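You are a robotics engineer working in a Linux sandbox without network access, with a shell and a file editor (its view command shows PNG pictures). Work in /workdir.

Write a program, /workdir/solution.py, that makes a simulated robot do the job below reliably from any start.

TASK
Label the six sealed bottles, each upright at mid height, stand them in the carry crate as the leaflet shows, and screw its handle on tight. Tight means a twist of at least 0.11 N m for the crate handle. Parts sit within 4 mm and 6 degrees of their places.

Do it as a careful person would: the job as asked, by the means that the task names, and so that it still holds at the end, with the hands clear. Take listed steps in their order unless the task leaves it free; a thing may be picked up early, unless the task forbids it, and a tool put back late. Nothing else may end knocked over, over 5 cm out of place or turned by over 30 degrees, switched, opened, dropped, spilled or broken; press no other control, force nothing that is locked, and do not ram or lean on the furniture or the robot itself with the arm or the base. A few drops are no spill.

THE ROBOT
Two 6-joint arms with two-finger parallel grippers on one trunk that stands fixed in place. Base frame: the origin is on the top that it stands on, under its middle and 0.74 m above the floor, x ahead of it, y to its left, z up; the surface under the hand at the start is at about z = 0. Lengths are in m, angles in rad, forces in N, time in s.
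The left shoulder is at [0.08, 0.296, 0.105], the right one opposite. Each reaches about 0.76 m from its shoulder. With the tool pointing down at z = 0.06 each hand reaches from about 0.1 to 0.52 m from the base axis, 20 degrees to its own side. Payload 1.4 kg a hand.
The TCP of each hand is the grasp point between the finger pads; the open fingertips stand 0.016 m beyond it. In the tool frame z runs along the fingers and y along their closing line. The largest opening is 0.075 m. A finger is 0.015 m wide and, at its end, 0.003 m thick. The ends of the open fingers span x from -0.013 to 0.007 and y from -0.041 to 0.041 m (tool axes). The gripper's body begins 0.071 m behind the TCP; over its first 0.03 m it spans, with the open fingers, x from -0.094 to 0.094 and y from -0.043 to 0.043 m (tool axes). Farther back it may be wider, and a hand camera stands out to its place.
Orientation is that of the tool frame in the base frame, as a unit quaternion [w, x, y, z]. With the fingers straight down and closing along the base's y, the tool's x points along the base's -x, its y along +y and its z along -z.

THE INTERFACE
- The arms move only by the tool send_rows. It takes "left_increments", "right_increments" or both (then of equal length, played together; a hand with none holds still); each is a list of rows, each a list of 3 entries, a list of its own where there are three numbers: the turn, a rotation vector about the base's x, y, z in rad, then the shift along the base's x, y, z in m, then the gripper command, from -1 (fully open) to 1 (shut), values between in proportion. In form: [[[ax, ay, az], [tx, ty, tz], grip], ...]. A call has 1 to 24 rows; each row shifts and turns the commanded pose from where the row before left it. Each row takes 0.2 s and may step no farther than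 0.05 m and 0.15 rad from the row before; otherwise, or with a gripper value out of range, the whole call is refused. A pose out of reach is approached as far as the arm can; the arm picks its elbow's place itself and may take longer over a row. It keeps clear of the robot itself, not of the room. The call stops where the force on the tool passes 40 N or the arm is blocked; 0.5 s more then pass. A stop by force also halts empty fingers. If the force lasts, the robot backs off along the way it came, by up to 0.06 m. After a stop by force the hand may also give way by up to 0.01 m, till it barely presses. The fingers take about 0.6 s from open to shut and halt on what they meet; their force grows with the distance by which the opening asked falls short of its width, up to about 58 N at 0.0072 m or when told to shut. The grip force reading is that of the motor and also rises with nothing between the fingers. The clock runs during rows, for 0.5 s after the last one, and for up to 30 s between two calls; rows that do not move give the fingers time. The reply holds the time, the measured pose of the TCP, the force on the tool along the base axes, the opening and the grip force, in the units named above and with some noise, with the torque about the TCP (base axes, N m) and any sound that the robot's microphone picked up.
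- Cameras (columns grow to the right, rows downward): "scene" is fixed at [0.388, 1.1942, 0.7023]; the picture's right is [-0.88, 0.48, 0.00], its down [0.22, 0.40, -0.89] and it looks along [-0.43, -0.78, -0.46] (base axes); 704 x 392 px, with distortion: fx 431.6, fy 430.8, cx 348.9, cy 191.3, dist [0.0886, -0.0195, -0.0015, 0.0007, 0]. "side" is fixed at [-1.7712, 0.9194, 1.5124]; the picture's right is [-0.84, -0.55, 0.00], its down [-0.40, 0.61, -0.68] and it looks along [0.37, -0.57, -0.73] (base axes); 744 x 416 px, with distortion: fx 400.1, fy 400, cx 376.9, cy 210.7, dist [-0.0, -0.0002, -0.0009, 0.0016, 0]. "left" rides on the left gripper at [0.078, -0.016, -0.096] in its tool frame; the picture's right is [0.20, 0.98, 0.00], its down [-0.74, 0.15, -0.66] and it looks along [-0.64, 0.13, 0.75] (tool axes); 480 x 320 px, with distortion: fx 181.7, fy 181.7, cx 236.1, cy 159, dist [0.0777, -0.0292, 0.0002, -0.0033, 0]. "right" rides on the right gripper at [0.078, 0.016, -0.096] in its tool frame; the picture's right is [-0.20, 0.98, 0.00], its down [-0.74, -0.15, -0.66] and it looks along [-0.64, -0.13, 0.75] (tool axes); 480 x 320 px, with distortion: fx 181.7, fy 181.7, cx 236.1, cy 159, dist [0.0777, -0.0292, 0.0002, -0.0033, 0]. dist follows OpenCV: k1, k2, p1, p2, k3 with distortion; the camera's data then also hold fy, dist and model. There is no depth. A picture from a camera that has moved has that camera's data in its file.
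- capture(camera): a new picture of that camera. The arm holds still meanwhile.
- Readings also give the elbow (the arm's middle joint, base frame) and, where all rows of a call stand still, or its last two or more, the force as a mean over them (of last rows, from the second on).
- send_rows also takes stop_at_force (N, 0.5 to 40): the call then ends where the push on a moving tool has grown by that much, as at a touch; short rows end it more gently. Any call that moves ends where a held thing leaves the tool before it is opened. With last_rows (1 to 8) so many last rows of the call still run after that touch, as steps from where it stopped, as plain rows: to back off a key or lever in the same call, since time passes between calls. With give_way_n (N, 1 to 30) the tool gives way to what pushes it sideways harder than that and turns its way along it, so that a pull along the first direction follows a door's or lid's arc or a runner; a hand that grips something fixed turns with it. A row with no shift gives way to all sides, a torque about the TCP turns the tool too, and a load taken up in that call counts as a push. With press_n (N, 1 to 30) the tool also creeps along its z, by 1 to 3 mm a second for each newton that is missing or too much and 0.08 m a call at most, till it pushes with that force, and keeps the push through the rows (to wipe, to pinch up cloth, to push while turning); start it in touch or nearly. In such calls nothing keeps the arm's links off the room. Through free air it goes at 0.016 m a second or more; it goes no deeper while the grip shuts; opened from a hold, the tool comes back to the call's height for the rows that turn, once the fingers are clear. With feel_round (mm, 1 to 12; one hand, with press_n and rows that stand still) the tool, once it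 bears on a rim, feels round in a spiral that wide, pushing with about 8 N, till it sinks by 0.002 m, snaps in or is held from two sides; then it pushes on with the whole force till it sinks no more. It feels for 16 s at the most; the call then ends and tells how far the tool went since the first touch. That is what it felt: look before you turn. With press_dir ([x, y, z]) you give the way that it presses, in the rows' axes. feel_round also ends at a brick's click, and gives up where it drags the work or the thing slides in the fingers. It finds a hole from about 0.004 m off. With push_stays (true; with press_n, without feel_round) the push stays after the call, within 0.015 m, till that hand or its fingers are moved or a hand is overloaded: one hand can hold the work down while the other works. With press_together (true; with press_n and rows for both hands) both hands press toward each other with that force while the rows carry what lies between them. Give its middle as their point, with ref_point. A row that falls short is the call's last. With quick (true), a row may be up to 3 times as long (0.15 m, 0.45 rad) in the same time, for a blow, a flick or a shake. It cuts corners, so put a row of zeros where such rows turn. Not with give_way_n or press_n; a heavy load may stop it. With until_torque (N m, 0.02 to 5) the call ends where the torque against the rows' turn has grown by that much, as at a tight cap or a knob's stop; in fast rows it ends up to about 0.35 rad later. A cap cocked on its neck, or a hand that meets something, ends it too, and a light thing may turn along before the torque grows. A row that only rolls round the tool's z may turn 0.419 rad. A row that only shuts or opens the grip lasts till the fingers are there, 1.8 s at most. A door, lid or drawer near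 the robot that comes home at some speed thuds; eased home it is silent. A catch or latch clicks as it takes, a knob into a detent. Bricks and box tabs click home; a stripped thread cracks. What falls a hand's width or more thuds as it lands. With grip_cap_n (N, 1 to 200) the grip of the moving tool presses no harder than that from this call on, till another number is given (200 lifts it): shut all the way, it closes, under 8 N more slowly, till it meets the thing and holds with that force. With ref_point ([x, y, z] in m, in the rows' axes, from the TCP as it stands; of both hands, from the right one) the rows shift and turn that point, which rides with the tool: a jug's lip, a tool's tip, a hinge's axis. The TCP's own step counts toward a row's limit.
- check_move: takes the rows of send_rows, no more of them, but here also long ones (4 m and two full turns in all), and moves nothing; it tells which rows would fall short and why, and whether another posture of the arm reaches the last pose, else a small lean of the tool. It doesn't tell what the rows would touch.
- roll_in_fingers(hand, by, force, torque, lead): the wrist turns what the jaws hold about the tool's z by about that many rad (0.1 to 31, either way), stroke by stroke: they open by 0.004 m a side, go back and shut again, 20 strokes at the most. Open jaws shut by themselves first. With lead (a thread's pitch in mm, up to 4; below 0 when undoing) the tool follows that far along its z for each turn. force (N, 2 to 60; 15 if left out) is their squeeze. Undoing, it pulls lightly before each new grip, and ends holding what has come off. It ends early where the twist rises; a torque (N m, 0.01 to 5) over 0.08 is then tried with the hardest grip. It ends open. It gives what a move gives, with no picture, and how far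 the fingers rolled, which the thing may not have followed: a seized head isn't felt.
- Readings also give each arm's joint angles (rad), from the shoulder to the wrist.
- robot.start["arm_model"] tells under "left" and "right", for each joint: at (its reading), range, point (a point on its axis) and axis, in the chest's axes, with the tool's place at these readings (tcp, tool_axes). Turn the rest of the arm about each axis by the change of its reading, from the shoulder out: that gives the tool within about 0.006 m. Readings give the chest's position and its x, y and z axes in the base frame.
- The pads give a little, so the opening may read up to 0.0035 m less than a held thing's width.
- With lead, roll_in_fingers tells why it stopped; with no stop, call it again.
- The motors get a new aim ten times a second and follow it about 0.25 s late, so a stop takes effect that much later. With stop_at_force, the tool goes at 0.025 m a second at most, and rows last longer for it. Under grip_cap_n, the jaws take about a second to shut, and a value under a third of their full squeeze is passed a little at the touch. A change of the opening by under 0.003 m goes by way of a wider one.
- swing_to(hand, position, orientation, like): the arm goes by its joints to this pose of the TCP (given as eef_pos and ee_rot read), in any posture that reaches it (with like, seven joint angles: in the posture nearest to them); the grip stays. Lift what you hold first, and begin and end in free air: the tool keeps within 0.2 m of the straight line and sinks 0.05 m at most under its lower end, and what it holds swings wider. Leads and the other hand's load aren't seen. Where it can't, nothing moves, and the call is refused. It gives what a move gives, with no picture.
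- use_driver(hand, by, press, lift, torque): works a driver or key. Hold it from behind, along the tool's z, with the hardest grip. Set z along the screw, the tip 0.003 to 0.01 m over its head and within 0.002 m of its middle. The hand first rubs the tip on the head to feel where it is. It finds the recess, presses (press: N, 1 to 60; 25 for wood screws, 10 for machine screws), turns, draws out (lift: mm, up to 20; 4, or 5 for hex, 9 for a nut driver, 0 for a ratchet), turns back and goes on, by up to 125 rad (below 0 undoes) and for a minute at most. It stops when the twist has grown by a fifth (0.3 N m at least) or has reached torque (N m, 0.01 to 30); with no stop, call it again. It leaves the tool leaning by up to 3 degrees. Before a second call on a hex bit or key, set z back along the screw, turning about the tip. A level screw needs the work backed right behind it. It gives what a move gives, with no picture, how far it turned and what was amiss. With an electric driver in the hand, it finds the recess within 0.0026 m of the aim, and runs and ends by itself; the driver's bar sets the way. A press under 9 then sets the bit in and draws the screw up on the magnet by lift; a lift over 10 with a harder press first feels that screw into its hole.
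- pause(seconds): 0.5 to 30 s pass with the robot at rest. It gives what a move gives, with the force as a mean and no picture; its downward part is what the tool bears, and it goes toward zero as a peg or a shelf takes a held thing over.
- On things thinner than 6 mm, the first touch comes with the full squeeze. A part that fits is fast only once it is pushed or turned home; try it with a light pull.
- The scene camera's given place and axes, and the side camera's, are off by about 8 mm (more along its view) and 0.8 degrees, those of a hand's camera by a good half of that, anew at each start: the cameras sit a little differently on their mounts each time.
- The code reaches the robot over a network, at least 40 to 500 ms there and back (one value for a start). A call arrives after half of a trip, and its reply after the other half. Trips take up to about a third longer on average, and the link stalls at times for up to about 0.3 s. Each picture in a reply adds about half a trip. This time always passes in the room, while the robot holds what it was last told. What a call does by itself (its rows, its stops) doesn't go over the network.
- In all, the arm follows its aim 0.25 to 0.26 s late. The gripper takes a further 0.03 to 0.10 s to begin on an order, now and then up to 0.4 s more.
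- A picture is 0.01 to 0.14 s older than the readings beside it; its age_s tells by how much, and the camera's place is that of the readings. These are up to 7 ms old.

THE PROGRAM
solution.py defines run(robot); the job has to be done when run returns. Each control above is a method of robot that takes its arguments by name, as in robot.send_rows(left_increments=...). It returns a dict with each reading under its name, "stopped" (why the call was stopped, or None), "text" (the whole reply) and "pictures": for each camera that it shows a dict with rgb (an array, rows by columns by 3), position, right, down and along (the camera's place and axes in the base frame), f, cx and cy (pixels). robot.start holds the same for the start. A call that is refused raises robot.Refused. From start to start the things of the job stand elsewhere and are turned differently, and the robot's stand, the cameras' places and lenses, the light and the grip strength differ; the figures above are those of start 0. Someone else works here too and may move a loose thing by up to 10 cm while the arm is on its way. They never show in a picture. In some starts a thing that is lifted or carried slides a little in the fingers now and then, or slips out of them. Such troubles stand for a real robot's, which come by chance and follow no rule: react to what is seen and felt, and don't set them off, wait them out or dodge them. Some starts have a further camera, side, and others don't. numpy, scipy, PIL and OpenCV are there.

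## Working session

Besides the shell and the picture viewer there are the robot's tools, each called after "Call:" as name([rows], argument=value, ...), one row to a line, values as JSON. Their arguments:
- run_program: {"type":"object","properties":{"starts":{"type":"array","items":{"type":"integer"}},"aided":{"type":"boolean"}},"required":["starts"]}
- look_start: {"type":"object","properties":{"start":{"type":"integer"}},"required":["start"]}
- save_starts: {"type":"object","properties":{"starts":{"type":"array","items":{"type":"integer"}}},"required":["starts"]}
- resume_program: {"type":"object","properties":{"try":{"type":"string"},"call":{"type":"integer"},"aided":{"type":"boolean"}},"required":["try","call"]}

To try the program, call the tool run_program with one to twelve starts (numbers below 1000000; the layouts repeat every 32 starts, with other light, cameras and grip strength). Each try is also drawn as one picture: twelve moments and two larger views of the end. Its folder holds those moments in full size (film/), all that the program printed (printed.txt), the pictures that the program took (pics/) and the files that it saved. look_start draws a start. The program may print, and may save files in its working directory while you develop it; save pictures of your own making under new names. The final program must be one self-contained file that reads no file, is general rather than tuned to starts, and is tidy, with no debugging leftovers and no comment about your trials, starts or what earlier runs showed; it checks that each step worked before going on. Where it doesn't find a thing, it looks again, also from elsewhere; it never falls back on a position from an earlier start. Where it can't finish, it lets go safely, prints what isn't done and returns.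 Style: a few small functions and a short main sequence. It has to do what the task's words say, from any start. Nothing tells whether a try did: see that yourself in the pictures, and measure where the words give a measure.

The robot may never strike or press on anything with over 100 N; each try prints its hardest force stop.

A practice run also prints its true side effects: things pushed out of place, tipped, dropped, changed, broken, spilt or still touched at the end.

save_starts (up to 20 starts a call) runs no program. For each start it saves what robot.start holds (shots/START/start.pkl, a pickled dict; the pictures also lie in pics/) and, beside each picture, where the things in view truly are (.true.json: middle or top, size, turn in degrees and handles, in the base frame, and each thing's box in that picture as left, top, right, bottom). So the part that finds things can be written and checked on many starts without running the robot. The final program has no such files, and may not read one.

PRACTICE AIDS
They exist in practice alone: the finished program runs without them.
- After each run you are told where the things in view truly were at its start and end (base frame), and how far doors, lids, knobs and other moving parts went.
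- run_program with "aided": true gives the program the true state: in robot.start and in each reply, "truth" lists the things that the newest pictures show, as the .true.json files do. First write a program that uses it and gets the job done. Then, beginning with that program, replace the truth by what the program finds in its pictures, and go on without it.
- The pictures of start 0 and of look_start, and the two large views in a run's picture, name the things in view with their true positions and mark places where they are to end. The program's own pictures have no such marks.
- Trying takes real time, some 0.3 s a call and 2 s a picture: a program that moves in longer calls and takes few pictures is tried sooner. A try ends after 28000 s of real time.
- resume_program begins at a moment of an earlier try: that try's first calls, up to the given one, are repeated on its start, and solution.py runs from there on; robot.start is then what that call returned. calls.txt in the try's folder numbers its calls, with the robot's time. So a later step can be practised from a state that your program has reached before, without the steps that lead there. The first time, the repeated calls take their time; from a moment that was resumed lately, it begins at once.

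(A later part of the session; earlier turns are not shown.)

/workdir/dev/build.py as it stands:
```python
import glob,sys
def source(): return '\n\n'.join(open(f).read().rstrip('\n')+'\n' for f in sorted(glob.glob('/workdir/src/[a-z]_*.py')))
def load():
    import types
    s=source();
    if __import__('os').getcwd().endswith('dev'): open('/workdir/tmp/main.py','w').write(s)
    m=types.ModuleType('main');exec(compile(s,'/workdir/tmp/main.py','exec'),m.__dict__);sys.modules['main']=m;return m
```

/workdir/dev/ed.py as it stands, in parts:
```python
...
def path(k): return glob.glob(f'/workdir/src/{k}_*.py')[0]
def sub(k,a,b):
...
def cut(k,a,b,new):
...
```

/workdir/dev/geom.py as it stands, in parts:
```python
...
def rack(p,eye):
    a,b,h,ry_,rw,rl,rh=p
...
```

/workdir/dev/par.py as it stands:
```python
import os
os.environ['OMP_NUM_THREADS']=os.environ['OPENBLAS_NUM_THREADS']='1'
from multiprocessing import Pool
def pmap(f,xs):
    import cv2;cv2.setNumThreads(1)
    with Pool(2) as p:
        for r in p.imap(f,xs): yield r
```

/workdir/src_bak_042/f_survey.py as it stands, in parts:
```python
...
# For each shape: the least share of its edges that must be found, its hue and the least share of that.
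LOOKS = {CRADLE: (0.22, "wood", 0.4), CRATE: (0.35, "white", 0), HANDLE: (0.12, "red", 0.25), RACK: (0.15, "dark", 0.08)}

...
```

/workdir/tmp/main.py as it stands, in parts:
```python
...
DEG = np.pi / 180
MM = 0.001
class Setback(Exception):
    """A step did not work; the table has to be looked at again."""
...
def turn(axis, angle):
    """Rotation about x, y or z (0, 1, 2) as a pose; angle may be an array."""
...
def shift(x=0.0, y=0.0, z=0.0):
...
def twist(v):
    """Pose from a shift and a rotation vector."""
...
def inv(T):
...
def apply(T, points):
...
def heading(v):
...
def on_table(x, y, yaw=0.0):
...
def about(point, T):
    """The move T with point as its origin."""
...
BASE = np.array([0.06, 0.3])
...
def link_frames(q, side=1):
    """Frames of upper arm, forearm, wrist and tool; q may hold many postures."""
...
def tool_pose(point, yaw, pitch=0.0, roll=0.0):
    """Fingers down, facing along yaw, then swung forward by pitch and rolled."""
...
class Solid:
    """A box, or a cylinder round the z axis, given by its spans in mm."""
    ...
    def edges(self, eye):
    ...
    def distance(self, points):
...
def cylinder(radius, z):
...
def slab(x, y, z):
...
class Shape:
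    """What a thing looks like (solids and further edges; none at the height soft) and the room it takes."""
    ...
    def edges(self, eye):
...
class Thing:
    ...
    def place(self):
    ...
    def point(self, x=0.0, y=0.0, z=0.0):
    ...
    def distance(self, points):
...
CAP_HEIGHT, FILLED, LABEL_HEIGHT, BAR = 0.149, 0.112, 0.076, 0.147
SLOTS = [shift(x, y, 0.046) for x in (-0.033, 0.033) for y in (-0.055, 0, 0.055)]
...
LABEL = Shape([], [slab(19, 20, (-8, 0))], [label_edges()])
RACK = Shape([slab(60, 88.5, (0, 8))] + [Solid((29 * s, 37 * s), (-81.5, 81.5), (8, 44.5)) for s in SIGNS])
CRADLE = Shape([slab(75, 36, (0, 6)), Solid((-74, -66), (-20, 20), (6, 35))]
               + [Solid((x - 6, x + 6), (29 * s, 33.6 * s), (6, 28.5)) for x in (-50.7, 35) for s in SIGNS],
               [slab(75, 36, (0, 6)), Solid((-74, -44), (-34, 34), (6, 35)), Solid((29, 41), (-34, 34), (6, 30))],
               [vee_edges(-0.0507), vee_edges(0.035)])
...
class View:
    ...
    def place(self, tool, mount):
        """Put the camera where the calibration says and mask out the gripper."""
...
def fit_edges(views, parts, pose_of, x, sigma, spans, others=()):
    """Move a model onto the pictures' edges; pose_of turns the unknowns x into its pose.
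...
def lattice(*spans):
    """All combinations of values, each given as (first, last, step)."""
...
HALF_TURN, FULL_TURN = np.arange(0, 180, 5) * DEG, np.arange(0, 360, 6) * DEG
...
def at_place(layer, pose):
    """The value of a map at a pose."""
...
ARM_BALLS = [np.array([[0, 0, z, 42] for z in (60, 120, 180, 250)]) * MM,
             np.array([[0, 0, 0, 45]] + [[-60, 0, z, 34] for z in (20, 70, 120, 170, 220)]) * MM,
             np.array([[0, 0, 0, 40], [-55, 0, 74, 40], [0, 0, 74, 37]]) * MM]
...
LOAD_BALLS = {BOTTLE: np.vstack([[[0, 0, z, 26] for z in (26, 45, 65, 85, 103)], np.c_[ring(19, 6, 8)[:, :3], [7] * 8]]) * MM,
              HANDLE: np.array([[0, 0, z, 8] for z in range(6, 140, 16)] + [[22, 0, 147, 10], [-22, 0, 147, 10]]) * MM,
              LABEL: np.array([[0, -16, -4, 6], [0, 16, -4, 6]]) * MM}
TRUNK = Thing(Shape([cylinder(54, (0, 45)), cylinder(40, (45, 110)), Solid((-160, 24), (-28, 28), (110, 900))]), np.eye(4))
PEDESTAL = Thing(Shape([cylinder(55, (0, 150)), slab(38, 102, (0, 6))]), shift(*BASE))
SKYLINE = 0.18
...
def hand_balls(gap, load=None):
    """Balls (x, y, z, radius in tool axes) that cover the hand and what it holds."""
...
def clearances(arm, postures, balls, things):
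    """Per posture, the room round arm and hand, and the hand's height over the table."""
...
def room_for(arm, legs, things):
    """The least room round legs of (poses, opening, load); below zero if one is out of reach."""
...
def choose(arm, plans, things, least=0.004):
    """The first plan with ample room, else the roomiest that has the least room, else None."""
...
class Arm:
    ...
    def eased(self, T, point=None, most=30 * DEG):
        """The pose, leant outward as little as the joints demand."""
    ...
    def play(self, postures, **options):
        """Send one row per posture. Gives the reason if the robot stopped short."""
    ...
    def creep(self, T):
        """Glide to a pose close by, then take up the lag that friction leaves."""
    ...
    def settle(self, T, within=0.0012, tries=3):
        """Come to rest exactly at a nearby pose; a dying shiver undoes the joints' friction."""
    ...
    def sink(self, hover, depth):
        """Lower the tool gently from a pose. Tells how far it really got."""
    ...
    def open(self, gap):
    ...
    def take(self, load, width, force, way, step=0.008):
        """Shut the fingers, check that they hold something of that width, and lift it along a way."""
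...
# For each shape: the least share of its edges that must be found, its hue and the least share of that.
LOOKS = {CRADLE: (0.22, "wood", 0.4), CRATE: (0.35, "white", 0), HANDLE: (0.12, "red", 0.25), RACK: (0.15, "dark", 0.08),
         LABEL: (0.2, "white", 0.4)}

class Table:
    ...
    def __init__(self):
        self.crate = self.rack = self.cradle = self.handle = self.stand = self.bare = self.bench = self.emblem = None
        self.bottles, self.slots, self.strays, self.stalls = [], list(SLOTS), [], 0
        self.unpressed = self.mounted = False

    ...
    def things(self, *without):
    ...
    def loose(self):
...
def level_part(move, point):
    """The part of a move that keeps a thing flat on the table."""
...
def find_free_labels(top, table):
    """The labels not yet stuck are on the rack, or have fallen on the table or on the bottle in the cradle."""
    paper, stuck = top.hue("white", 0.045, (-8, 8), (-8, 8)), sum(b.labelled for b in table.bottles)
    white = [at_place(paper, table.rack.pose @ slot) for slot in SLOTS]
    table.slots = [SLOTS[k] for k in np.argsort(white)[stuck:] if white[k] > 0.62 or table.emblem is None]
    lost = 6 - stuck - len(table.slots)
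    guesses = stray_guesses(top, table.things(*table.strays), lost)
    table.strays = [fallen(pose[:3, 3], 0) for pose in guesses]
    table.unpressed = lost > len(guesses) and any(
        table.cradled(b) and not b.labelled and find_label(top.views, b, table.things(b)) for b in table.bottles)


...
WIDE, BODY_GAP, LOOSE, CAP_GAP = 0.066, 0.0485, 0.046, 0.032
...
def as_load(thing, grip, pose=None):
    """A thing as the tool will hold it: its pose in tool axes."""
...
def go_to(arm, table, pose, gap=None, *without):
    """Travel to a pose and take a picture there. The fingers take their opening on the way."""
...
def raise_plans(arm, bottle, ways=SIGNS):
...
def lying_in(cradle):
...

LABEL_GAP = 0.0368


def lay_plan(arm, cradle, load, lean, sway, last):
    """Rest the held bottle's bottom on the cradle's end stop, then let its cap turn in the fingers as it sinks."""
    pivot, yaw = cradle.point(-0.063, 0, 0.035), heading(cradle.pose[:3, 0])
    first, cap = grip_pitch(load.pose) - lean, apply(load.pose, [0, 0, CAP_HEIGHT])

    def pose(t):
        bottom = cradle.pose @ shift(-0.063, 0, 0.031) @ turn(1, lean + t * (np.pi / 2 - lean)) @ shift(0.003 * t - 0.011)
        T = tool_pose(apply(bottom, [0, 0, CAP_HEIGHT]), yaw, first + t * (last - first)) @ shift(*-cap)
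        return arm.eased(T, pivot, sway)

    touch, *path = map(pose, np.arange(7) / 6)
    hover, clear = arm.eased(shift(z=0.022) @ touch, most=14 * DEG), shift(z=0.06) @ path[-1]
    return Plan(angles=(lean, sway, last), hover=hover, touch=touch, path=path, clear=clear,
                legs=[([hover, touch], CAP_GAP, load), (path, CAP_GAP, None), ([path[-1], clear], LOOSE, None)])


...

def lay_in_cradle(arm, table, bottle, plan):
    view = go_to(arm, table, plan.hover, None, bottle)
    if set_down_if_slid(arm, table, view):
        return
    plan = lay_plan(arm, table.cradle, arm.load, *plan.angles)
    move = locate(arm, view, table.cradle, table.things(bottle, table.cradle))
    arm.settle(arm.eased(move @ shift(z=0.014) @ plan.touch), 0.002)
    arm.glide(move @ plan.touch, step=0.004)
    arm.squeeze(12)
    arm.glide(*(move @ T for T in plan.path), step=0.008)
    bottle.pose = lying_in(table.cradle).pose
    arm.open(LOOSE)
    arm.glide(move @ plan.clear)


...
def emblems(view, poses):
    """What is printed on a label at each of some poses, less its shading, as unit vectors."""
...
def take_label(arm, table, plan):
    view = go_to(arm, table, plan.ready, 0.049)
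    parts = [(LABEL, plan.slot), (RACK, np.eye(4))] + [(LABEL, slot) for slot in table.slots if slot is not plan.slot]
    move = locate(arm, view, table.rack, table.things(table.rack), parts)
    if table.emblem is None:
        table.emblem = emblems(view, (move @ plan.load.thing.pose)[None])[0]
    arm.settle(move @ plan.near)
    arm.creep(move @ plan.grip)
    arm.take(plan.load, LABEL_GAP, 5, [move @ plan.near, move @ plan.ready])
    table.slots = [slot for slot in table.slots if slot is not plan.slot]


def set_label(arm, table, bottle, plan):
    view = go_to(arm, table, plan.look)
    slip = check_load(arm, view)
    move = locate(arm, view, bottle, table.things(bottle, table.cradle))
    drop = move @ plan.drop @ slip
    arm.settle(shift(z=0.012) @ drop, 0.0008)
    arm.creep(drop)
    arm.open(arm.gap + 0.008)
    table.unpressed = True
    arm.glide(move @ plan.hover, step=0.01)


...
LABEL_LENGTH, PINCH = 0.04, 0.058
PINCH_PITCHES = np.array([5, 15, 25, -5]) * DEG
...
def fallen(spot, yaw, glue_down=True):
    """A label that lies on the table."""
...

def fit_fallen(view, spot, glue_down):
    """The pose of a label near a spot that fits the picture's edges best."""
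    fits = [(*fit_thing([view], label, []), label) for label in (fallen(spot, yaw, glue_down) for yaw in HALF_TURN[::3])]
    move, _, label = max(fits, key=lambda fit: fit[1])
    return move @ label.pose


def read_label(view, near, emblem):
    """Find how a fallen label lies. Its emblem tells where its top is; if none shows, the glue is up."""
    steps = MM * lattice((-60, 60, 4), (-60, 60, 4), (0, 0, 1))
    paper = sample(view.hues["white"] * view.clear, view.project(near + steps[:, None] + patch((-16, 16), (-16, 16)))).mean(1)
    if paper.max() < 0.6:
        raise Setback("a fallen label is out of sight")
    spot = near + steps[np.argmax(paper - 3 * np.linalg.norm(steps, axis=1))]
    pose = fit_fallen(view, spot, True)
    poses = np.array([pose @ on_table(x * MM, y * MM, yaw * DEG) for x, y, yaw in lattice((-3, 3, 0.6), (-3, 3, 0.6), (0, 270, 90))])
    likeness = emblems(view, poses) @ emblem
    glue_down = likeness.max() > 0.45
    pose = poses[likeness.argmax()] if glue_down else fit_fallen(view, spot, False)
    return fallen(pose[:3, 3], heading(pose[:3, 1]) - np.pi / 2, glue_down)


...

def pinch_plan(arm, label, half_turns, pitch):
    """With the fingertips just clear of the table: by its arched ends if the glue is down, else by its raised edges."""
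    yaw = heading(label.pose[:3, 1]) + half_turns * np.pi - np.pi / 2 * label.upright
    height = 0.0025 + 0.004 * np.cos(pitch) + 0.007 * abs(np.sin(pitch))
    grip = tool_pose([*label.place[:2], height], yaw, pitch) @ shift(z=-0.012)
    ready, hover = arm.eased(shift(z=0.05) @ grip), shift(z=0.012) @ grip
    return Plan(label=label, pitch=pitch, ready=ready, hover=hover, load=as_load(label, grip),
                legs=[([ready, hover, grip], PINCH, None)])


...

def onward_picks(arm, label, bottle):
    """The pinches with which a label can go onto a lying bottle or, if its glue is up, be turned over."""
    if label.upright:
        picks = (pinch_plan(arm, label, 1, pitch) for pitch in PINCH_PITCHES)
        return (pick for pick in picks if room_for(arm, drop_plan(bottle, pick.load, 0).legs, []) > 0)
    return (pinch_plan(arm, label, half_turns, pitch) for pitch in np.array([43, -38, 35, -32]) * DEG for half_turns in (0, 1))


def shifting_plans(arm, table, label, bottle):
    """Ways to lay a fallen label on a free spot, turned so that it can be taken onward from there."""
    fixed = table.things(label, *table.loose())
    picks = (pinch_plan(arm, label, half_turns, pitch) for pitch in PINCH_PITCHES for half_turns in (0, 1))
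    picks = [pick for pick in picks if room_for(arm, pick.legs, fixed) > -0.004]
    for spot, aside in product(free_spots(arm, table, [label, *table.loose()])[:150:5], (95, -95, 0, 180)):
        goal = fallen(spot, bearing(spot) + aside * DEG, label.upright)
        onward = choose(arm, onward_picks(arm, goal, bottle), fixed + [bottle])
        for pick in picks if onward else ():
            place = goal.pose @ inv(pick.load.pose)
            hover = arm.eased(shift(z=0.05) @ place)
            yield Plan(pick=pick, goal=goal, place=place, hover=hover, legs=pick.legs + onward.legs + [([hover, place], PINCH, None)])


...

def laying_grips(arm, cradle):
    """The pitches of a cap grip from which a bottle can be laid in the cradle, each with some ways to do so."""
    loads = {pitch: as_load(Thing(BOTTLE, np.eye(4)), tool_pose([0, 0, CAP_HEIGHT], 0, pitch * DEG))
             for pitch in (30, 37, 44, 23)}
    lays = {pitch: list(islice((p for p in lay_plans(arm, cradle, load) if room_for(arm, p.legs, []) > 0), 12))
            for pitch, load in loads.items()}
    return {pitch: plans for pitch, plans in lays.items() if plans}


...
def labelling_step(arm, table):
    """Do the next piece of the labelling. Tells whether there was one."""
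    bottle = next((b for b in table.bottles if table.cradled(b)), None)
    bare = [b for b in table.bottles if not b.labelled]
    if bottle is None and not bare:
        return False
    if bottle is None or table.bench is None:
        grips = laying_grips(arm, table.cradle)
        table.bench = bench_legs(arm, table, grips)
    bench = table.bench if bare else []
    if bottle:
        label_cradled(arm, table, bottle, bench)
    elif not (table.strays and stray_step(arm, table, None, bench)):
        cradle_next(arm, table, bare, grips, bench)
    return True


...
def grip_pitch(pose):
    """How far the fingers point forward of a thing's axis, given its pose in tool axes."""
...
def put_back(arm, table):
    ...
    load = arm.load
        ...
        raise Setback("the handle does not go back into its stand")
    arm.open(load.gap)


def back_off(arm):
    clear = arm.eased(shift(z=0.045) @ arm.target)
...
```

```bash
cd /workdir/dev; cat probe.py; cat > /tmp/p1.py <<'E'
import pickle,collections,re
import build; M=build.load()
from main import *
np.set_printoptions(precision=2,suppress=True,linewidth=170)
L=pickle.load(open('/workdir/runs/044_start400055/probe.pkl','rb'))
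print(len(L))
c=collections.Counter(re.sub(r'[-\d.]+','#',t) for q,t in L)
for k,v in c.most_common(8): print(v,k[:400].replace('\n',' | '))
E
PYTHONPATH=$PYTHONPATH:. python /tmp/p1.py
```

```text
import harness,pickle
from harness import *
def body(robot):
    M.park_right_arm(robot);arm=Arm(robot,'left');arm.rise(.24);rng=np.random.default_rng(0);out=[]
    arm.follow([HIGHWAY+[.6,0,0,0,0,0]])
    poses=[tool_pose(polar(az*DEG,r,.022),az*DEG,p*DEG) for az in(-80,-45,20) for r in(.21,.23,.25,.27) for p in(43,35)]
    B=hand_balls(.058)
    while len(poses)<190:
        az=rng.uniform(-100,100)*DEG;T=tool_pose(polar(az,rng.uniform(.1,.42),rng.choice([.022,.05,.08,.15])),az+rng.uniform(-130,130)*DEG,rng.uniform(-80,82)*DEG if rng.random()<.5 else rng.uniform(-10,45)*DEG)
        if arm.reaches(T):
            c,h=clearances(arm,[arm.joints(T)],B,[])
            if 0<c[0]<.05 and h[0]>0: poses.append(T)
    for T in poses:
        q=arm.joints(T)
        if not joint_room(q)>0: continue
        mid=HIGHWAY+[q[0],0,0,0,0,0];P=fk(np.vstack([np.linspace(arm.aim,mid,4),np.linspace(mid,q,9)[1:]]))
        rows=[[w.tolist(),m.tolist(),1-2*.058/OPEN] for m,w in map(step_between,P,P[1:])]
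        try: r=robot.check_move(left_increments=rows)['text']
        except robot.Refused as e: r='REFUSED '+str(e)
        out.append((q,r))
    pickle.dump(out,open('probe.pkl','wb'))
190
147 every row is in reach
25 left hand would fall short: row # (row #: the arm would meet the robot's body; short by # m and # rad; no clear posture reaches the last pose from here; it does with the tool turned by [#, #, #] rad about the base axes)
11 left hand would fall short: row # (row #: the arm would meet the robot's body; short by # m and # rad; no clear posture reaches the last pose from here)
2 left hand would fall short: row #, #, #, #, #, # (row #: the arm would meet the robot's body; short by # m and # rad; another posture of the arm reaches the last pose)
1 left hand would fall short: row #, #, #, #, # (row #: the arm would meet the robot's body; short by # m and # rad; another posture of the arm reaches the last pose)
1 left hand would fall short: row #, #, #, #, #, #, #, # (row #: the arm would meet the robot's body; short by # m and # rad; another posture of the arm reaches the last pose)
1 left hand would fall short: row #, # (row #: the arm would meet the robot's body; short by # m and # rad; another posture of the arm reaches the last pose)
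1 left hand would fall short: row #, # (row #: the arm would meet the robot's body; short by # m and # rad; no clear posture reaches the last pose from here)
```

```bash
cd /workdir/dev; cat > /tmp/p1.py <<'E'
import pickle,collections,re
import build; M=build.load()
from main import *
np.set_printoptions(precision=2,suppress=True,linewidth=190)
L=pickle.load(open('/workdir/runs/044_start400055/probe.pkl','rb'))
B=hand_balls(.058)
rows=[]
for q,t in L:
    F=link_frames(q); sets=ARM_BALLS+[B]
    C=[apply(T,s[:,:3]) for s,T in zip(sets,F)]
    pts=np.vstack(C); rad=np.vstack(sets)[:,3]
    tr=(TRUNK.distance(pts)-rad); pe=PEDESTAL.distance(C[-1])-B[:,3]
    up=(np.linalg.norm(C[-1][:,None]-C[0][None],axis=2)-B[:,3:]-.036)
    bad='short' in t
    m=re.search(r'fall short: row ([\d, ]+).*short by ([\d.]+) m and ([\d.]+)',t)
    rows.append((bad,tr.min(),tr.argmin(),pe.min(),pe.argmin(),up.min(),q,F[-1][:3,3],m.groups() if m else '',pts[tr.argmin()],C[-1][pe.argmin()]))
rows.sort(key=lambda r:min(r[1],r[3],r[5]))
for r in rows:
    if r[0]: print('BAD' ,'tr %3.0f(%2d) pe %3.0f(%2d) up %3.0f'%(1000*r[1],r[2],1000*r[3],r[4],1000*r[5]),r[6],(1000*r[7]).round(),r[8],(1000*r[9]).round() if r[1]<r[3] else (1000*(r[10]-[*BASE,0])).round())
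ok=[r for r in rows if not r[0]]
print('OK')
for r in ok[:30]: print('ok ','tr %3.0f(%2d) pe %3.0f(%2d) up %3.0f'%(1000*r[1],r[2],1000*r[3],r[4],1000*r[5]),r[6],(1000*r[7]).round(),(1000*r[9]).round() if r[1]<r[3] else (1000*(r[10]-[*BASE,0])).round())
E
PYTHONPATH=$PYTHONPATH:. python /tmp/p1.py
```

```text
BAD tr 119( 4) pe   0( 2) up  64 [-1.06 -0.58  2.68  0.55  1.61  0.07] [151. 470.  22.] ('11 ', '0.031', '0.017') [54. 49. 73.]
BAD tr 109(46) pe   1(20) up  61 [ 0.68 -0.21  2.59  1.03  1.26  0.85] [ 79. 178.  22.] ('11 ', '0.041', '0.14') [ 14. -91.   9.]
BAD tr 179(15) pe   1(14) up  40 [ 0.65 -0.82  2.62  1.28  2.5   1.49] [196. 331.  80.] ('11 ', '0.006', '0.035') [ 73.   6. 130.]
BAD tr 153( 4) pe   1( 2) up  50 [-0.36 -1.04  2.62  1.04  2.1   0.71] [157. 400.  80.] ('11 ', '0.013', '0.035') [ 67. -31. 100.]
BAD tr  78(11) pe   1(45) up  44 [ 2.07 -0.5   2.63  1.18  1.95 -1.13] [109. 184.  50.] ('11 ', '0.048', '0.209') [ -2. -69.  89.]
BAD tr  87(11) pe   3(45) up  47 [ 1.37 -0.64  2.56  1.22  1.58 -1.44] [125. 203.  50.] ('11 ', '0.027', '0.122') [ 18. -69. 108.]
BAD tr   3(59) pe  24( 2) up  69 [ 1.76 -0.4   2.56  0.61  1.65  0.2 ] [ 26. 102.  22.] ('6, 7, 8, 9, 10, 11 ', '0.034', '0.052') [-14.  53. 105.]
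BAD tr   3(11) pe  38(44) up  48 [ 1.99  0.02  2.32  1.36  2.01 -0.59] [106. 173.  80.] ('4, 5, 6, 7, 8, 9, 10, 11 ', '0.012', '0.052') [-41.  71. 149.]
BAD tr 183( 4) pe   4(30) up  42 [-0.46 -0.46  2.52  1.19  1.44  0.88] [168. 292.  50.] ('11 ', '0.027', '0.105') [ 70.  14. 105.]
BAD tr 106(11) pe   4(30) up  44 [ 1.21 -0.63  2.54  1.16  1.66  0.88] [ 79. 194.  50.] ('11 ', '0.034', '0.087') [ 31. -65. 106.]
BAD tr  42(59) pe   5( 2) up  91 [ 1.4  -0.78  2.85  0.32  1.57  0.  ] [96. 93. 22.] ('11 ', '0.031', '0.0') [ -4. -78.  39.]
BAD tr 147(57) pe   5( 2) up  91 [ 0.79 -0.78  2.85  0.32  1.57  0.  ] [208. 152.  22.] ('11 ', '0.03', '0.0') [ 42. -66.  39.]
BAD tr   5(16) pe  11( 2) up  36 [ 1.54 -0.21  2.42  0.82  1.54 -0.24] [ 72. 119.  22.] ('10, 11 ', '0.037', '0.07') [ 26.  56. 109.]
BAD tr 148(57) pe   8(14) up  48 [ 0.91 -0.71  2.56  1.11  1.73  0.72] [125. 211.  50.] ('11 ', '0.004', '0.017') [ 58. -55. 127.]
BAD tr 109( 4) pe   8(20) up  64 [-1.43 -0.56  2.64  1.07  1.59  1.54] [119. 415.  22.] ('11 ', '0.039', '0.157') [47. 85. 10.]
BAD tr 148(57) pe   9( 2) up  82 [ 0.79 -0.61  2.73  0.41  1.57  0.  ] [208. 152.  22.] ('11 ', '0.009', '0.0') [ 44. -69.  58.]
BAD tr  33(59) pe   9( 2) up  82 [ 1.4  -0.61  2.73  0.41  1.57 -0.  ] [96. 93. 22.] ('11 ', '0.013', '0.0') [ -3. -82.  58.]
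BAD tr  94(49) pe  10( 2) up  81 [ 1.1  -0.81  2.76  0.41  1.52 -0.05] [152. 103.  50.] ('11 ', '0.004', '0.0') [ 25. -79.  63.]
BAD tr  95( 4) pe  10(30) up  46 [-1.48 -0.62  2.41  1.33  1.93  1.5 ] [ 54. 422.  80.] ('11 ', '0.005', '0.017') [  3.  78. 134.]
BAD tr 179( 4) pe  12(45) up  59 [-0.41 -0.55  2.61  1.12  1.3  -1.7 ] [174. 347.  22.] ('11 ', '0.018', '0.087') [79. 17. 87.]
BAD tr 135( 4) pe  13(45) up  53 [-0.81 -0.59  2.52  1.23  1.4  -1.67] [135. 401.  50.] ('11 ', '0.012', '0.052') [ 59.  55. 113.]
BAD tr 129(45) pe  13(44) up  55 [ 0.73 -0.64  2.58  1.18  0.95 -1.53] [106. 177.  50.] ('11 ', '0.026', '0.105') [ 32. -74.  98.]
BAD tr 201( 4) pe  14(45) up  56 [-0.25 -0.49  2.59  1.15  1.19 -1.86] [184. 308.  22.] ('11 ', '0.014', '0.052') [82. -1. 89.]
BAD tr  14(11) pe  63(44) up  79 [ 2.08 -0.21  2.29  1.23  1.87 -1.04] [ 61. 129.  80.] ('6, 7, 8, 9, 10, 11 ', '0.036', '0.157') [-62.  82. 213.]
BAD tr 170(15) pe  15(30) up  62 [ 0.01 -0.43  2.62  1.03  1.39  1.12] [165. 231.  22.] ('11 ', '0.011', '0.035') [ 74. -37.  76.]
BAD tr  30(59) pe  15( 2) up 105 [ 1.4  -0.64  2.81  0.22  1.57  0.  ] [100.  73.  22.] ('11 ', '0.031', '0.0') [ -0. -98.  39.]
BAD tr 193( 4) pe  16(44) up  49 [-0.77 -0.26  2.5   1.18  1.88 -0.83] [ 69. 423.  50.] ('11 ', '0.042', '0.157') [ 31.  78. 100.]
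BAD tr  16(59) pe  22( 2) up 120 [ 1.64 -0.56  2.77  0.27  1.92  0.41] [85. 71. 22.] ('11 ', '0.05', '0.07') [ 55.  39. 117.]
BAD tr 111( 4) pe  17(44) up  58 [-1.74 -0.6   2.52  1.14  1.31 -1.27] [ 41. 427.  50.] ('11 ', '0.034', '0.122') [-11.  84. 105.]
BAD tr 130(15) pe  18(30) up  57 [ 0.46 -0.58  2.51  1.12  1.74  1.08] [169. 235.  50.] ('11 ', '0.009', '0.035') [ 79. -35. 106.]
BAD tr 178( 4) pe  19(45) up  59 [-0.51 -0.48  2.57  1.14  1.86 -1.27] [112. 429.  50.] ('11 ', '0.011', '0.052') [59. 63. 95.]
BAD tr  22(59) pe  19( 2) up 119 [ 1.4  -0.52  2.76  0.14  1.57  0.  ] [103.  54.  22.] ('11 ', '0.027', '0.0') [   3. -117.   39.]
BAD tr  19(59) pe  37( 2) up 107 [ 1.4  -0.39  2.63  0.29  1.57 -0.  ] [103.  54.  22.] ('11 ', '0.007', '0.0') [ 68.  20. 114.]
BAD tr 150(45) pe  19(34) up  65 [ 0.62 -0.47  2.59  1.11  1.13 -1.76] [147. 200.  22.] ('11 ', '0.009', '0.035') [ 58. -86.  14.]
BAD tr 231( 4) pe  19(19) up  47 [-1.65 -0.07  2.38  1.24  1.37  0.43] [104. 397.  50.] ('10, 11 ', '0.004', '0.017') [23. 73. 39.]
BAD tr 178(17) pe  19(45) up  63 [ 0.46 -0.51  2.59  1.11  1.22 -1.73] [167. 228.  22.] ('11 ', '0.008', '0.035') [ 65. -58.  89.]
BAD tr 148(57) pe  20( 2) up 105 [ 0.79 -0.64  2.81  0.22  1.57  0.  ] [223. 137.  22.] ('11 ', '0.015', '0.0') [ 56. -80.  39.]
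BAD tr  21(11) pe  45(34) up  88 [ 1.94 -0.35  2.42  1.08  1.6  -1.36] [ 46. 132.  50.] ('7, 8, 9, 10, 11 ', '0.019', '0.087') [-23.  89. 215.]
BAD tr 113( 4) pe  21(21) up  70 [-1.15 -0.58  2.7   0.93  2.31  1.44] [ 41. 451.  22.] ('11 ', '0.025', '0.087') [-36. 123.  17.]
BAD tr 132( 4) pe  24(31) up  63 [-1.84 -0.52  2.53  1.15  1.47  1.42] [ 84. 437.  50.] ('11 ', '0.024', '0.105') [-11.  91. 104.]
BAD tr  24(59) pe  28( 2) up  94 [ 1.4  -0.5   2.69  0.34  1.57 -0.  ] [100.  73.  22.] ('11 ', '0.012', '0.0') [ 64.  40. 114.]
BAD tr 103(58) pe  30(20) up  36 [ 1.02 -0.05  2.32  1.23  1.44  0.32] [ 89. 188.  50.] ('11 ', '0.004', '0.017') [ 49. -89.  37.]
BAD tr 111(47) pe  34( 2) up  83 [ 0.65 -0.61  2.75  0.69  0.8  -1.15] [133. 136.  22.] ('11 ', '0.003', '0.017') [102. -31.  31.]
OK
ok  tr   0(58) pe 229( 2) up 236 [ 1.33  0.18  1.85  0.64  0.35 -1.08] [  7. -94. 150.] [ 32. -38. 201.]
ok  tr   0(17) pe 180(44) up 166 [ 1.49  0.04  1.68  1.42  1.51 -1.51] [116.  24. 150.] [ 41.  13. 233.]
ok  tr   1(58) pe 186( 2) up 107 [ 1.57  0.5   1.44  1.42  1.68 -0.45] [96. -8. 80.] [ 37. -32. 128.]
ok  tr 101( 4) pe   2( 2) up  38 [-1.16 -0.64  2.47  0.81  1.63  0.11] [131. 478.  80.] [ 52.  53. 130.]
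ok  tr   2( 8) pe 305( 2) up 201 [ 1.57  0.52  1.05  1.42  1.15 -1.22] [  29. -118.  150.] [ 60. -22. 393.]
ok  tr   2(57) pe 115( 2) up 112 [1.41 0.08 2.04 1.03 1.56 0.48] [77. 60. 50.] [ 46.  31. 106.]
ok  tr 229( 4) pe   3( 2) up  24 [ 0.05 -0.25  2.49  1.    1.63 -0.54] [183. 327.  22.] [ 53.  54. 135.]
ok  tr 179( 4) pe   3( 2) up  20 [-1.47 -0.27  2.35  0.98  1.55 -0.21] [ 71. 472.  50.] [ -2.  76. 146.]
ok  tr   4(11) pe  94( 2) up 115 [ 1.57 -0.43  2.13  0.9   1.92  0.51] [ 96.  49. 150.] [ 60.  54. 338.]
ok  tr 148(59) pe   4( 2) up  15 [ 0.81 -0.08  2.36  0.99  1.6  -0.23] [174. 202.  22.] [ 63. -45. 136.]
ok  tr 170( 4) pe   5( 2) up  91 [-0.35 -0.78  2.85  0.32  1.57  0.  ] [257. 372.  22.] [77. 10. 39.]
ok  tr 249( 0) pe  18( 2) up   6 [-1.59  0.01  2.26  1.24  1.59 -0.06] [ 51. 423.  50.] [  6.  78. 178.]
ok  tr 109( 4) pe   6( 2) up  43 [-1.43 -0.56  2.52  0.91  1.35 -0.65] [ 93. 460.  50.] [-41.  68. 118.]
ok  tr   7(11) pe  67(30) up  88 [ 1.81 -0.35  2.28  1.25  1.95  1.66] [ 39. 125.  80.] [  5.  75. 249.]
ok  tr 173(59) pe  46(33) up   7 [ 0.72  0.03  2.17  1.42  1.6  -0.05] [149. 231.  80.] [ 60. -84.  69.]
ok  tr 199(57) pe   8( 2) up  26 [ 0.51 -0.14  2.38  0.91  1.57 -0.11] [209. 222.  22.] [ 70. -42. 126.]
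ok  tr 182( 4) pe   9( 2) up  82 [-0.35 -0.61  2.73  0.41  1.57  0.  ] [257. 372.  22.] [81. 11. 58.]
ok  tr 167(59) pe  10( 2) up  39 [ 0.54 -0.68  2.43  1.19  1.34 -0.87] [164. 231.  80.] [ 72.  41. 154.]
ok  tr 244( 0) pe  29( 2) up  10 [-0.14  0.32  2.25  1.25  1.56  0.02] [160. 310.  22.] [101.  -7. 157.]
ok  tr 109( 4) pe  10( 2) up  99 [-0.75 -0.82  2.9   0.25  1.6   0.03] [215. 449.  22.] [72. 42. 30.]
ok  tr 273( 0) pe  11(33) up  31 [-1.38  0.44  2.1   1.3   1.72 -0.17] [ 54. 436.  22.] [ 17. 113.  14.]
ok  tr 189( 4) pe  12( 2) up  51 [-0.41 -0.45  2.57  0.84  1.42 -0.67] [203. 364.  22.] [ 34.  77. 103.]
ok  tr  12(57) pe  84(19) up 124 [1.32 0.03 2.15 1.09 1.42 0.88] [54. 87. 50.] [ 50.  43. 104.]
ok  tr 189(15) pe  12( 2) up  40 [ 0.69 -0.94  2.29  1.28  2.03  0.67] [182. 263. 150.] [ -8. -67. 178.]
ok  tr 118( 4) pe  13( 2) up  48 [-0.75 -0.75  2.3   1.04  1.02 -0.7 ] [232. 374. 150.] [ 37.  72. 166.]
ok  tr  14(57) pe  94(19) up 112 [ 1.38 -0.14  2.16  1.17  1.45  1.16] [40. 92. 80.] [ 42.  48. 135.]
ok  tr  15(58) pe 163( 2) up 129 [ 1.47  0.38  1.69  1.14  1.6  -0.49] [117.  -5.  50.] [ 63. -24. 106.]
ok  tr  15(54) pe  78( 2) up 131 [ 1.4  -0.12  2.4   0.37  1.66  0.17] [116.  16.  22.] [73. 19. 58.]
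ok  tr 239( 4) pe  15( 2) up  20 [-0.49 -0.02  2.31  1.01  1.59 -0.09] [196. 380.  22.] [ 79.  38. 138.]
ok  tr  15(55) pe  95( 2) up  86 [1.43 0.08 1.93 1.14 1.57 0.11] [90. 58. 80.] [ 58.  24. 120.]
```

```bash
cd /workdir/dev; cat > /tmp/p2.py <<'E'
import pickle,collections,re
import build; M=build.load()
from main import *
from scipy.optimize import differential_evolution
np.set_printoptions(precision=1,suppress=True,linewidth=190)
L=pickle.load(open('/workdir/runs/044_start400055/probe.pkl','rb'))
L=[(q,t) for q,t in L if 'short' not in t or re.search(r'short: row (11|10, 11) ',t)]
B=hand_balls(.058)
Q=np.array([q for q,t in L]); bad=np.array(['short' in t for q,t in L])
short=np.array([float(re.search(r'short by ([\d.]+) m',t).group(1)) if 'short' in t else 0 for q,t in L])
F=link_frames(Q); sets=ARM_BALLS+[B]
C=[s[:, :3] @ np.swapaxes(T[:, :3, :3], 1, 2) + T[:, None, :3, 3] for s,T in zip(sets,F)]
pts=np.concatenate(C,1); rad=np.vstack(sets)[:,3]
def clear(p):
    R1,H1,a,b,h,cam,tx,ty,tr,th=p
    r=B[:,3].copy(); r[2]=cam*MM; rr=rad.copy(); rr[-len(r):]=r
    PE=Thing(Shape([cylinder(R1,(0,H1)),slab(a,b,(0,h))]),shift(*BASE))
    TR=Thing(Shape([cylinder(54,(0,45)),cylinder(tr,(45,th)),Solid((-160,tx),(-ty,ty),(110,900))]),np.eye(4))
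    return np.minimum((TR.distance(pts)-rr).min(1),(PE.distance(C[-1])-r).min(1))
def cost(p):
    c=clear(p)/MM
    return (3*np.log1p(np.exp((c[bad]-2)/2))).sum()+np.log1p(np.exp((2-c[~bad])/2)).sum()
p0=[55,150,38,102,6,18,24,28,40,110]
r=differential_evolution(cost,[(45,90),(60,160),(20,70),(90,140),(5,70),(10,30),(20,50),(20,60),(35,75),(80,140)],seed=0,maxiter=120,popsize=10)
for p in (p0,r.x,r.x.round()):
    c=clear(p)/MM
    print(np.array(p),cost(p),'bad max',np.sort(c[bad])[-8:],'ok min',np.sort(c[~bad])[:14])
E
PYTHONPATH=$PYTHONPATH:. python /tmp/p2.py
```

```text
[ 55 150  38 102   6  18  24  28  40 110] 659.0750511662668 bad max [19.  19.1 19.9 20.8 23.8 23.8 30.5 34.1] ok min [0.  0.2 1.1 1.5 1.7 2.1 2.6 2.8 3.9 4.4 5.  6.3 6.8 8.1]
[ 72.2 112.8  45.  109.3  54.6  10.6  20.   20.   36.4  89.6] 32.37593408515305 bad max [-1.  -0.3  0.4  0.7  0.9  1.   1.5  2. ] ok min [-4.7 -3.9 -2.  -1.1  0.6  1.2  1.3  1.4  1.4  1.8  2.1  2.2  2.9  3.4]
[ 72. 113.  45. 109.  55.  11.  20.  20.  36.  90.] 32.483866516071494 bad max [-1.1 -0.4 -0.   0.7  0.9  1.   1.4  2.1] ok min [-5.  -4.3 -2.3 -1.3  0.4  1.4  1.5  1.6  1.6  1.7  2.1  2.4  2.9  3. ]
```

```bash
cd /workdir/dev; cat ed.py; cat dry.py; cat > /tmp/e1.py <<'E'
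from ed import *
sub('e','PEDESTAL = Thing(Shape([cylinder(55, (0, 150)), slab(38, 102, (0, 6))]), shift(*BASE))',
        'PEDESTAL = Thing(Shape([cylinder(68, (0, 113)), cylinder(55, (0, 150)), slab(42, 106, (0, 51))]), shift(*BASE))')
sub('e','''              LABEL: np.array([[0, -16, -4, 6], [0, 16, -4, 6]]) * MM}''',
'''              LABEL: np.array([[0, -16, -4, 6], [0, 16, -4, 6]]) * MM,
              CRADLE: np.array([[-66, y, 9, 6] for y in (-27, 0, 27)]) * MM}''')
# set_label
sub('h','''    drop = move @ plan.drop @ slip
    arm.settle(shift(z=0.012) @ drop, 0.0008)
    arm.creep(drop)
''','''    tips = apply(plan.drop @ slip, [[-0.007, 0, 0.016], [0.007, 0, 0.016]])
    drop = move @ shift(z=max(0, TIPS_CLEAR - tips[:, 2].min())) @ plan.drop @ slip
    arm.settle(shift(z=0.012) @ drop, 0.0008)
    arm.creep(drop)
    arm.play([arm.q])
''')
sub('h','LABEL_GAP = 0.0368\n','LABEL_GAP, TIPS_CLEAR = 0.0368, 0.0635\nSHOVES, PLAY = (0.005, 0.015, 0.025, 0.035), 0.007\n')
cut('h','def lay_plan(','def lay_in_cradle','''def shoved(cradle, shove):
    """The cradle after a bottle has been pushed back against its end stop."""
    return Thing(CRADLE, cradle.pose @ shift(min(0, PLAY - shove)))


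def shove_needed(arm, table):
    """How far to push back with the next bottle, so that the hand has room to come for its cap again."""
    fixed = table.things(table.cradle, *table.loose())

    def room(shove):
        cradle = shoved(table.cradle, shove)
        plan = choose(arm, raise_plans(arm, lying_in(Thing(CRADLE, cradle.pose @ shift(0.003)))), fixed, -1)
        rear = apply(cradle.pose, LOAD_BALLS[CRADLE][:, :3])
        return min(plan.room if plan else -1, *(t.distance(rear).min() for t in fixed))

    return max((shove for shove in SHOVES if table.shoved + shove < 0.038), key=room, default=SHOVES[0])


def lay_plan(arm, cradle, load, shove, lean, sway, last):
    """Rest the held bottle's bottom on the cradle's end stop, then let its cap turn in the fingers as it sinks."""
    pivot, yaw = cradle.point(-0.063, 0, 0.035), heading(cradle.pose[:3, 0])
    first, cap = grip_pitch(load.pose) - lean, apply(load.pose, [0, 0, CAP_HEIGHT])

    def pose(t):
        stop = cradle.pose @ shift(-0.063 - shove * min(1.5 * t, 1), 0, 0.031)
        bottom = stop @ turn(1, lean + t * (np.pi / 2 - lean)) @ shift(0.003 * t - 0.011)
        T = tool_pose(apply(bottom, [0, 0, CAP_HEIGHT]), yaw, first + t * (last - first)) @ shift(*-cap)
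        return arm.eased(T, pivot, sway)

    touch, *path = map(pose, np.arange(7) / 6)
    hover, clear = arm.eased(shift(z=0.022) @ touch, most=14 * DEG), shift(z=0.06) @ path[-1]
    pushed = as_load(shoved(cradle, shove), path[-1]) if shove > PLAY else None
    return Plan(shove=shove, angles=(lean, sway, last), hover=hover, touch=touch, path=path, clear=clear,
                legs=[([hover, touch], CAP_GAP, load), (path, CAP_GAP, None), (path[-1:], LOOSE, pushed), ([clear], LOOSE, None)])


def lay_plans(arm, cradle, load, shove):
    return (lay_plan(arm, cradle, load, shove, lean * DEG, sway * DEG, last * DEG)
            for sway, lean, last in product((0, 8, 16, 24), (28, 35, 21, 42), (10, 20, 0)))


''')
sub('h','arm.load, *plan.angles)','arm.load, plan.shove, *plan.angles)')
sub('h','''    bottle.pose = lying_in(table.cradle).pose
    arm.open(LOOSE)''','''    table.cradle.pose = shoved(table.cradle, plan.shove).pose
    table.shoved += max(0, plan.shove - PLAY)
    bottle.pose = lying_in(table.cradle).pose
    arm.open(LOOSE)''')
sub('j','def laying_grips(arm, cradle):','def laying_grips(arm, cradle, shove):')
sub('j','lay_plans(arm, cradle, load) if','lay_plans(arm, cradle, load, shove) if')
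sub('j','laying_grips(arm, table.cradle)','laying_grips(arm, table.cradle, shove_needed(arm, table))')
sub('f','''        self.bottles, self.slots, self.strays, self.stalls = [], list(SLOTS), [], 0
''','''        self.bottles, self.slots, self.emptied, self.strays = [], list(SLOTS), {}, []
        self.shoved = self.stalls = 0
''')
# slots
sub('f','''    white = [at_place(paper, table.rack.pose @ slot) for slot in SLOTS]
    table.slots = [SLOTS[k] for k in np.argsort(white)[stuck:] if white[k] > 0.62 or table.emblem is None]
    lost = 6 - stuck - len(table.slots)
''','''    table.slots = [slot for slot in SLOTS if not any(slot is empty for empty in table.emptied.values())
                   and (at_place(paper, table.rack.pose @ slot) > 0.62 or table.emblem is None)]
    lost = max(0, 6 - stuck - len(table.slots))
''')
sub('h','''    table.slots = [slot for slot in table.slots if slot is not plan.slot]
''','''    table.slots = [slot for slot in table.slots if slot is not plan.slot]
    table.emptied[plan.load.thing] = plan.slot
''')
sub('m','''    arm.open(load.gap)

''','''    arm.open(load.gap)
    table.emptied.pop(load.thing, None)

''')
# fallen
cut('i','def fit_fallen','def read_label','''def fit_fallen(view, *guesses):
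    """Move labels onto a picture's edges; they may lie aslant. Gives the best pose and the share of its edges found."""
    return max((fit_edges([view], [(LABEL, np.eye(4))], lambda x: about(label.middle, twist(x)) @ label.pose, np.zeros(6),
                          [0.01, 0.01, 0.006, 0.2, 0.2, 0.2], (9, 6, 4, 3, 2, 1.5, 1.5)) for label in guesses),
               key=lambda fit: fit[1])


''')
cut('i','    pose = fit_fallen(view, spot, True)','    return fallen(pose[:3, 3]','''    (down, _), (up, _) = (fit_fallen(view, *(fallen(spot, yaw, side) for yaw in HALF_TURN[::3])) for side in (True, False))
    poses = np.array([down @ on_table(x * MM, y * MM, yaw * DEG) for x, y, yaw in lattice((-3, 3, 0.6), (-3, 3, 0.6), (0, 270, 90))])
    likeness = emblems(view, poses) @ emblem
    glue_down = likeness.max() > 0.45
    pose = poses[likeness.argmax()] if glue_down else up
''')
cut('i','def pinch_plan','def onward_picks','''def pinch_plan(arm, label, quarters, pitch):
    """Pinch a label where it stands off the table: by its arched ends if the glue is down, else by its raised edges.

    An odd number of quarter turns takes it the other way, for which the fingertips must all but touch the table.
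    """
    yaw = heading(label.pose[:3, 1]) + (quarters - label.upright) * np.pi / 2
    over, width = (0.0025, 0.0005)[quarters % 2], (LABEL_GAP, LABEL_LENGTH)[(quarters + label.upright) % 2]
    grip = tool_pose([*label.place[:2], over + 0.004 * np.cos(pitch) + 0.007 * abs(np.sin(pitch))], yaw, pitch) @ shift(z=-0.012)
    ready, hover = arm.eased(shift(z=0.05) @ grip), shift(z=0.012) @ grip
    return Plan(label=label, pitch=pitch, over=over, width=width, ready=ready, hover=hover, load=as_load(label, grip),
                legs=[([ready, hover, grip], PINCH, None)])


def pinch_label(arm, table, plan):
    label = plan.label
    pose, hits = fit_fallen(go_to(arm, table, plan.ready, PINCH), label)
    if hits < 0.35:
        raise Setback("a fallen label is not where it was")
    move = level_part(pose @ inv(label.pose), label.middle)
    hover = move @ plan.hover
    arm.settle(hover)
    depth = arm.sink(hover, 0.024)
    arm.settle(hover)
    arm.creep(shift(z=plan.over - depth) @ hover)
    arm.take(plan.load, plan.width, 5, [hover, arm.eased(move @ plan.ready)], 0.005)
    table.strays.remove(label)


''')
sub('i','pinch_plan(arm, label, 1, pitch)','pinch_plan(arm, label, 2, pitch)')
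sub('i','(pinch_plan(arm, label, half_turns, pitch) for pitch in np.array([43, -38, 35, -32]) * DEG for half_turns in (0, 1))','(pinch_plan(arm, label, quarters, pitch) for pitch in np.array([43, -38, 35, -32]) * DEG for quarters in (0, 2))')
sub('i','''    picks = (pinch_plan(arm, label, half_turns, pitch) for pitch in PINCH_PITCHES for half_turns in (0, 1))
    picks = [pick for pick in picks if room_for(arm, pick.legs, fixed) > -0.004]
''','''    picks = [pinch_plan(arm, label, quarters, pitch) for pitch in PINCH_PITCHES for quarters in range(4)]
    picks = [pick for pick in picks if room_for(arm, pick.legs, fixed) > -0.004]
    picks = [pick for pick in picks if pick.over > 0.002] or picks
''')
sub('f',''', RACK: (0.15, "dark", 0.08),
         LABEL: (0.2, "white", 0.4)}''',''', RACK: (0.15, "dark", 0.08)}''')
E
PYTHONPATH=. python /tmp/e1.py; python - <<'E'
import build; M=build.load()
from main import *
a=Plan(frames=link_frames)
print(clearances(a,np.array([[1.405,-.49,2.62,.361,1.55,-.03]]),hand_balls(.058),[]))
E
```

```text
import glob
def path(k): return glob.glob(f'/workdir/src/{k}_*.py')[0]
def sub(k,a,b):
    p=path(k);s=open(p).read();assert s.count(a)==1,(p,a,s.count(a));open(p,'w').write(s.replace(a,b))
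def cut(k,a,b,new):
    p=path(k);s=open(p).read();i=s.index(a);j=s.index(b,i+1) if b else len(s);open(p,'w').write(s[:i]+new+s[j:])
from par import *
from dv import *
import sys,traceback
LAY=pickle.load(open('../tmp/layouts.pkl','rb'))
def mktable(k):
    s,T=LAY[k];t=Table();t.crate=Thing(CRATE,tpose(named(T,'carry crate')[0]))
    c=named(T,'bottle cradle');t.cradle=Thing(CRADLE,tpose(c[0]))
    lb=named(T,'sticky label');t.rack=Thing(RACK,tpose(dict(centre=np.mean([l['centre'] for l in lb],0),yaw=lb[0]['yaw'])))
    t.handle=Thing(HANDLE,tpose(named(T,'crate handle')[0])@shift(z=.01));t.stand=Thing(STAND,on_table(*t.handle.place[:2]))
    rng=np.random.default_rng(k);cols=list(rng.permutation(['amber']*3+['green']*3))
    for b,c in zip(named(T,'sealed bottle'),cols):
        if b['centre'][2]>.05: P=on_table(*b['centre'][:2])
        else: P=shift(*b['centre'])@turn(2,(b['yaw']+CAPDIR.get((k,round(b['centre'][0],2)),90))*DEG)@turn(1,np.pi/2)@shift(z=-.0785)
        t.bottles.append(Thing(BOTTLE,P,c))
    lf=[t.crate.place[0]+.21,t.crate.place[1]];ymax=max(b.middle[1] for b in t.bottles)+.04
    X,Y=GRID[...,0],GRID[...,1];bare=(X>-.04)&(X<.56)&(Y<max(ymax,.45))&(Y>t.rack.place[1]-.06)&~((X>lf[0]-.097)&(abs(Y-lf[1])<.21))
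    t.bare=cv2.distanceTransform(bare.astype(np.uint8),cv2.DIST_L2,5)*CELL
    return t
CAPDIR={(31,.23):-90,(19,.25):-90}
class Fake(Arm):
    def __init__(s,table):
        s.side=1;s.offsets=np.zeros(6);s.base=np.eye(4);s.mount=MOUNT;s.load=None;s.q=s.aim=ik(tool_pose(polar(0,.28,.34),0,42*DEG));s.gap=.075;s.jaws=-1;s.rows=0;s.table=table;s.moment=s.force=0;s.looks=0
    def play(s,postures,**o):
        P=np.array(postures)
        if joint_room(P).min()<.005: raise Setback('out of reach %s'%np.round(P[joint_room(P).argmin()],2))
        T=fk(np.vstack([s.aim,P]))
        for m,w in map(step_between,T,T[1:]): assert np.linalg.norm(m)<.05 and np.linalg.norm(w)<.15,'row too long'
        s.q=s.aim=P[-1];s.rows+=len(P)
        if s.jaws<1: s.gap=(1-s.jaws)*OPEN/2
    def take(s,load,width,force,way,step=.008): load.way,load.gap,load.first,load.width=[s.target,*way],s.gap,load.pose,width;s.jaws=1.;s.gap=width;s.load=load;s.glide(*way,step=step)
    def look(s): s.looks+=1
M.locate=lambda *a,**k:np.eye(4)
M.check_load=lambda *a:np.eye(4);M.check_handle=lambda *a:True
Fake.grip_force=0;M.find_bar=lambda *a:None
def fsink(arm,hover,depth):
    arm.play([arm.joints(shift(z=-t*depth)@hover) for t in (.3,.6,1)]);return {.022:.0145,.028:.012,.033:.025,.017:.0155,.013:-.001}[depth]
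Fake.sink=fsink
M.emblems=lambda *a:[1]
def rl(view,near,emblem):
    r=STRAY['rng'];STRAY['n']+=1;return fallen(near,r.uniform(-3,3),STRAY['n']>1 or os.environ['STRAY']=='down')
M.read_label=rl;STRAY={}
tb0=M.turn_bar
def ftb(arm,entry,angle):
    r=tb0(arm,entry,angle);arm.turned=getattr(arm,'turned',0)+angle-20*DEG;return arm.turned>6*np.pi
M.turn_bar=ftb
def fl(views,bottle,others,move=None):
    if not bottle.upright: bottle.pose=bottle.pose@turn(2,np.arctan2(bottle.pose[2,1],bottle.pose[2,0]))
    bottle.spin_known=True;return .075
M.find_label=fl
M.print=lambda *a:None
def one(k):
    t0=time.time();log=[]
    try:
        t=mktable(k);arm=Fake(t)
        for nm,c in(('pick_up','p'),('raise_up','r'),('lay_in_cradle','L'),('set_label','S'),('inspect_label','i'),('shift_label','s'),('turn_over','o'),('stand_down','d'),('put_in_crate','C'),('carry_level','K'),('mount_handle','H'),('tighten','t'),('pivot_handle','g')):
            f=ORIG.setdefault(nm,getattr(M,nm))
            setattr(M,nm,(lambda f,c:lambda *a,**kw:(log.append(c),f(*a,**kw))[1])(f,c))
        n=0
        if os.environ.get('H'):
            t.slots=[]
            for b,c in zip(t.bottles,CELLS): b.pose=t.crate.pose@c;b.labelled=True
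        if OFF: arm.offsets=np.random.default_rng(k+100*OFF).uniform(-1,1,6)*[.5,.5,2.5,2.5,3,4]*DEG;arm.base=base_error(arm.offsets)
        while M.labelling_step(arm,t) or (not os.environ.get('P1') and (M.crating_step(arm,t) or hasattr(M,'handle_step') and M.handle_step(arm,t))):
            n+=1
            if os.environ.get('STRAY') and not STRAY.get(k) and len(t.slots)==int(os.environ.get('LEFT',5)) and any(t.cradled(b) and not b.labelled for b in t.bottles) and not t.unpressed:
                STRAY.update({k:1,'rng':np.random.default_rng(k),'n':0});t.slots.pop();t.strays=[fallen(t.cradle.point(.012,-.075) if t.cradle.place[0]>.22 else t.cradle.point(.125,-.02),0)]
            if os.environ.get('STRAY') and STRAY.get(k) and not t.strays and t.unpressed: break
            if n>(30 if os.environ.get('STRAY') else 75): raise Setback('loop')
        r='ok'
    except Exception as e:
        tb=traceback.extract_tb(e.__traceback__);r=repr(e)+' @'+'>'.join(f.name for f in tb[1:] if f.name!='<lambda>')
        if not isinstance(e,Setback): r+=':%d'%tb[-1].lineno
    return '%2d %s %s %.0fs'%(k,''.join(log).replace('pLSrd','*').replace('pC','C').replace('pd'*5,'#').replace('g'*10,'G'),r,time.time()-t0)
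ORIG={};OFF=int(os.environ.get('OFF',0))
if __name__=='__main__':
    for l in pmap(one,[int(a) for a in sys.argv[1:]] or sorted(LAY)): print(l,flush=True)
(array([0.00432779]), array([0.02536664]))
```

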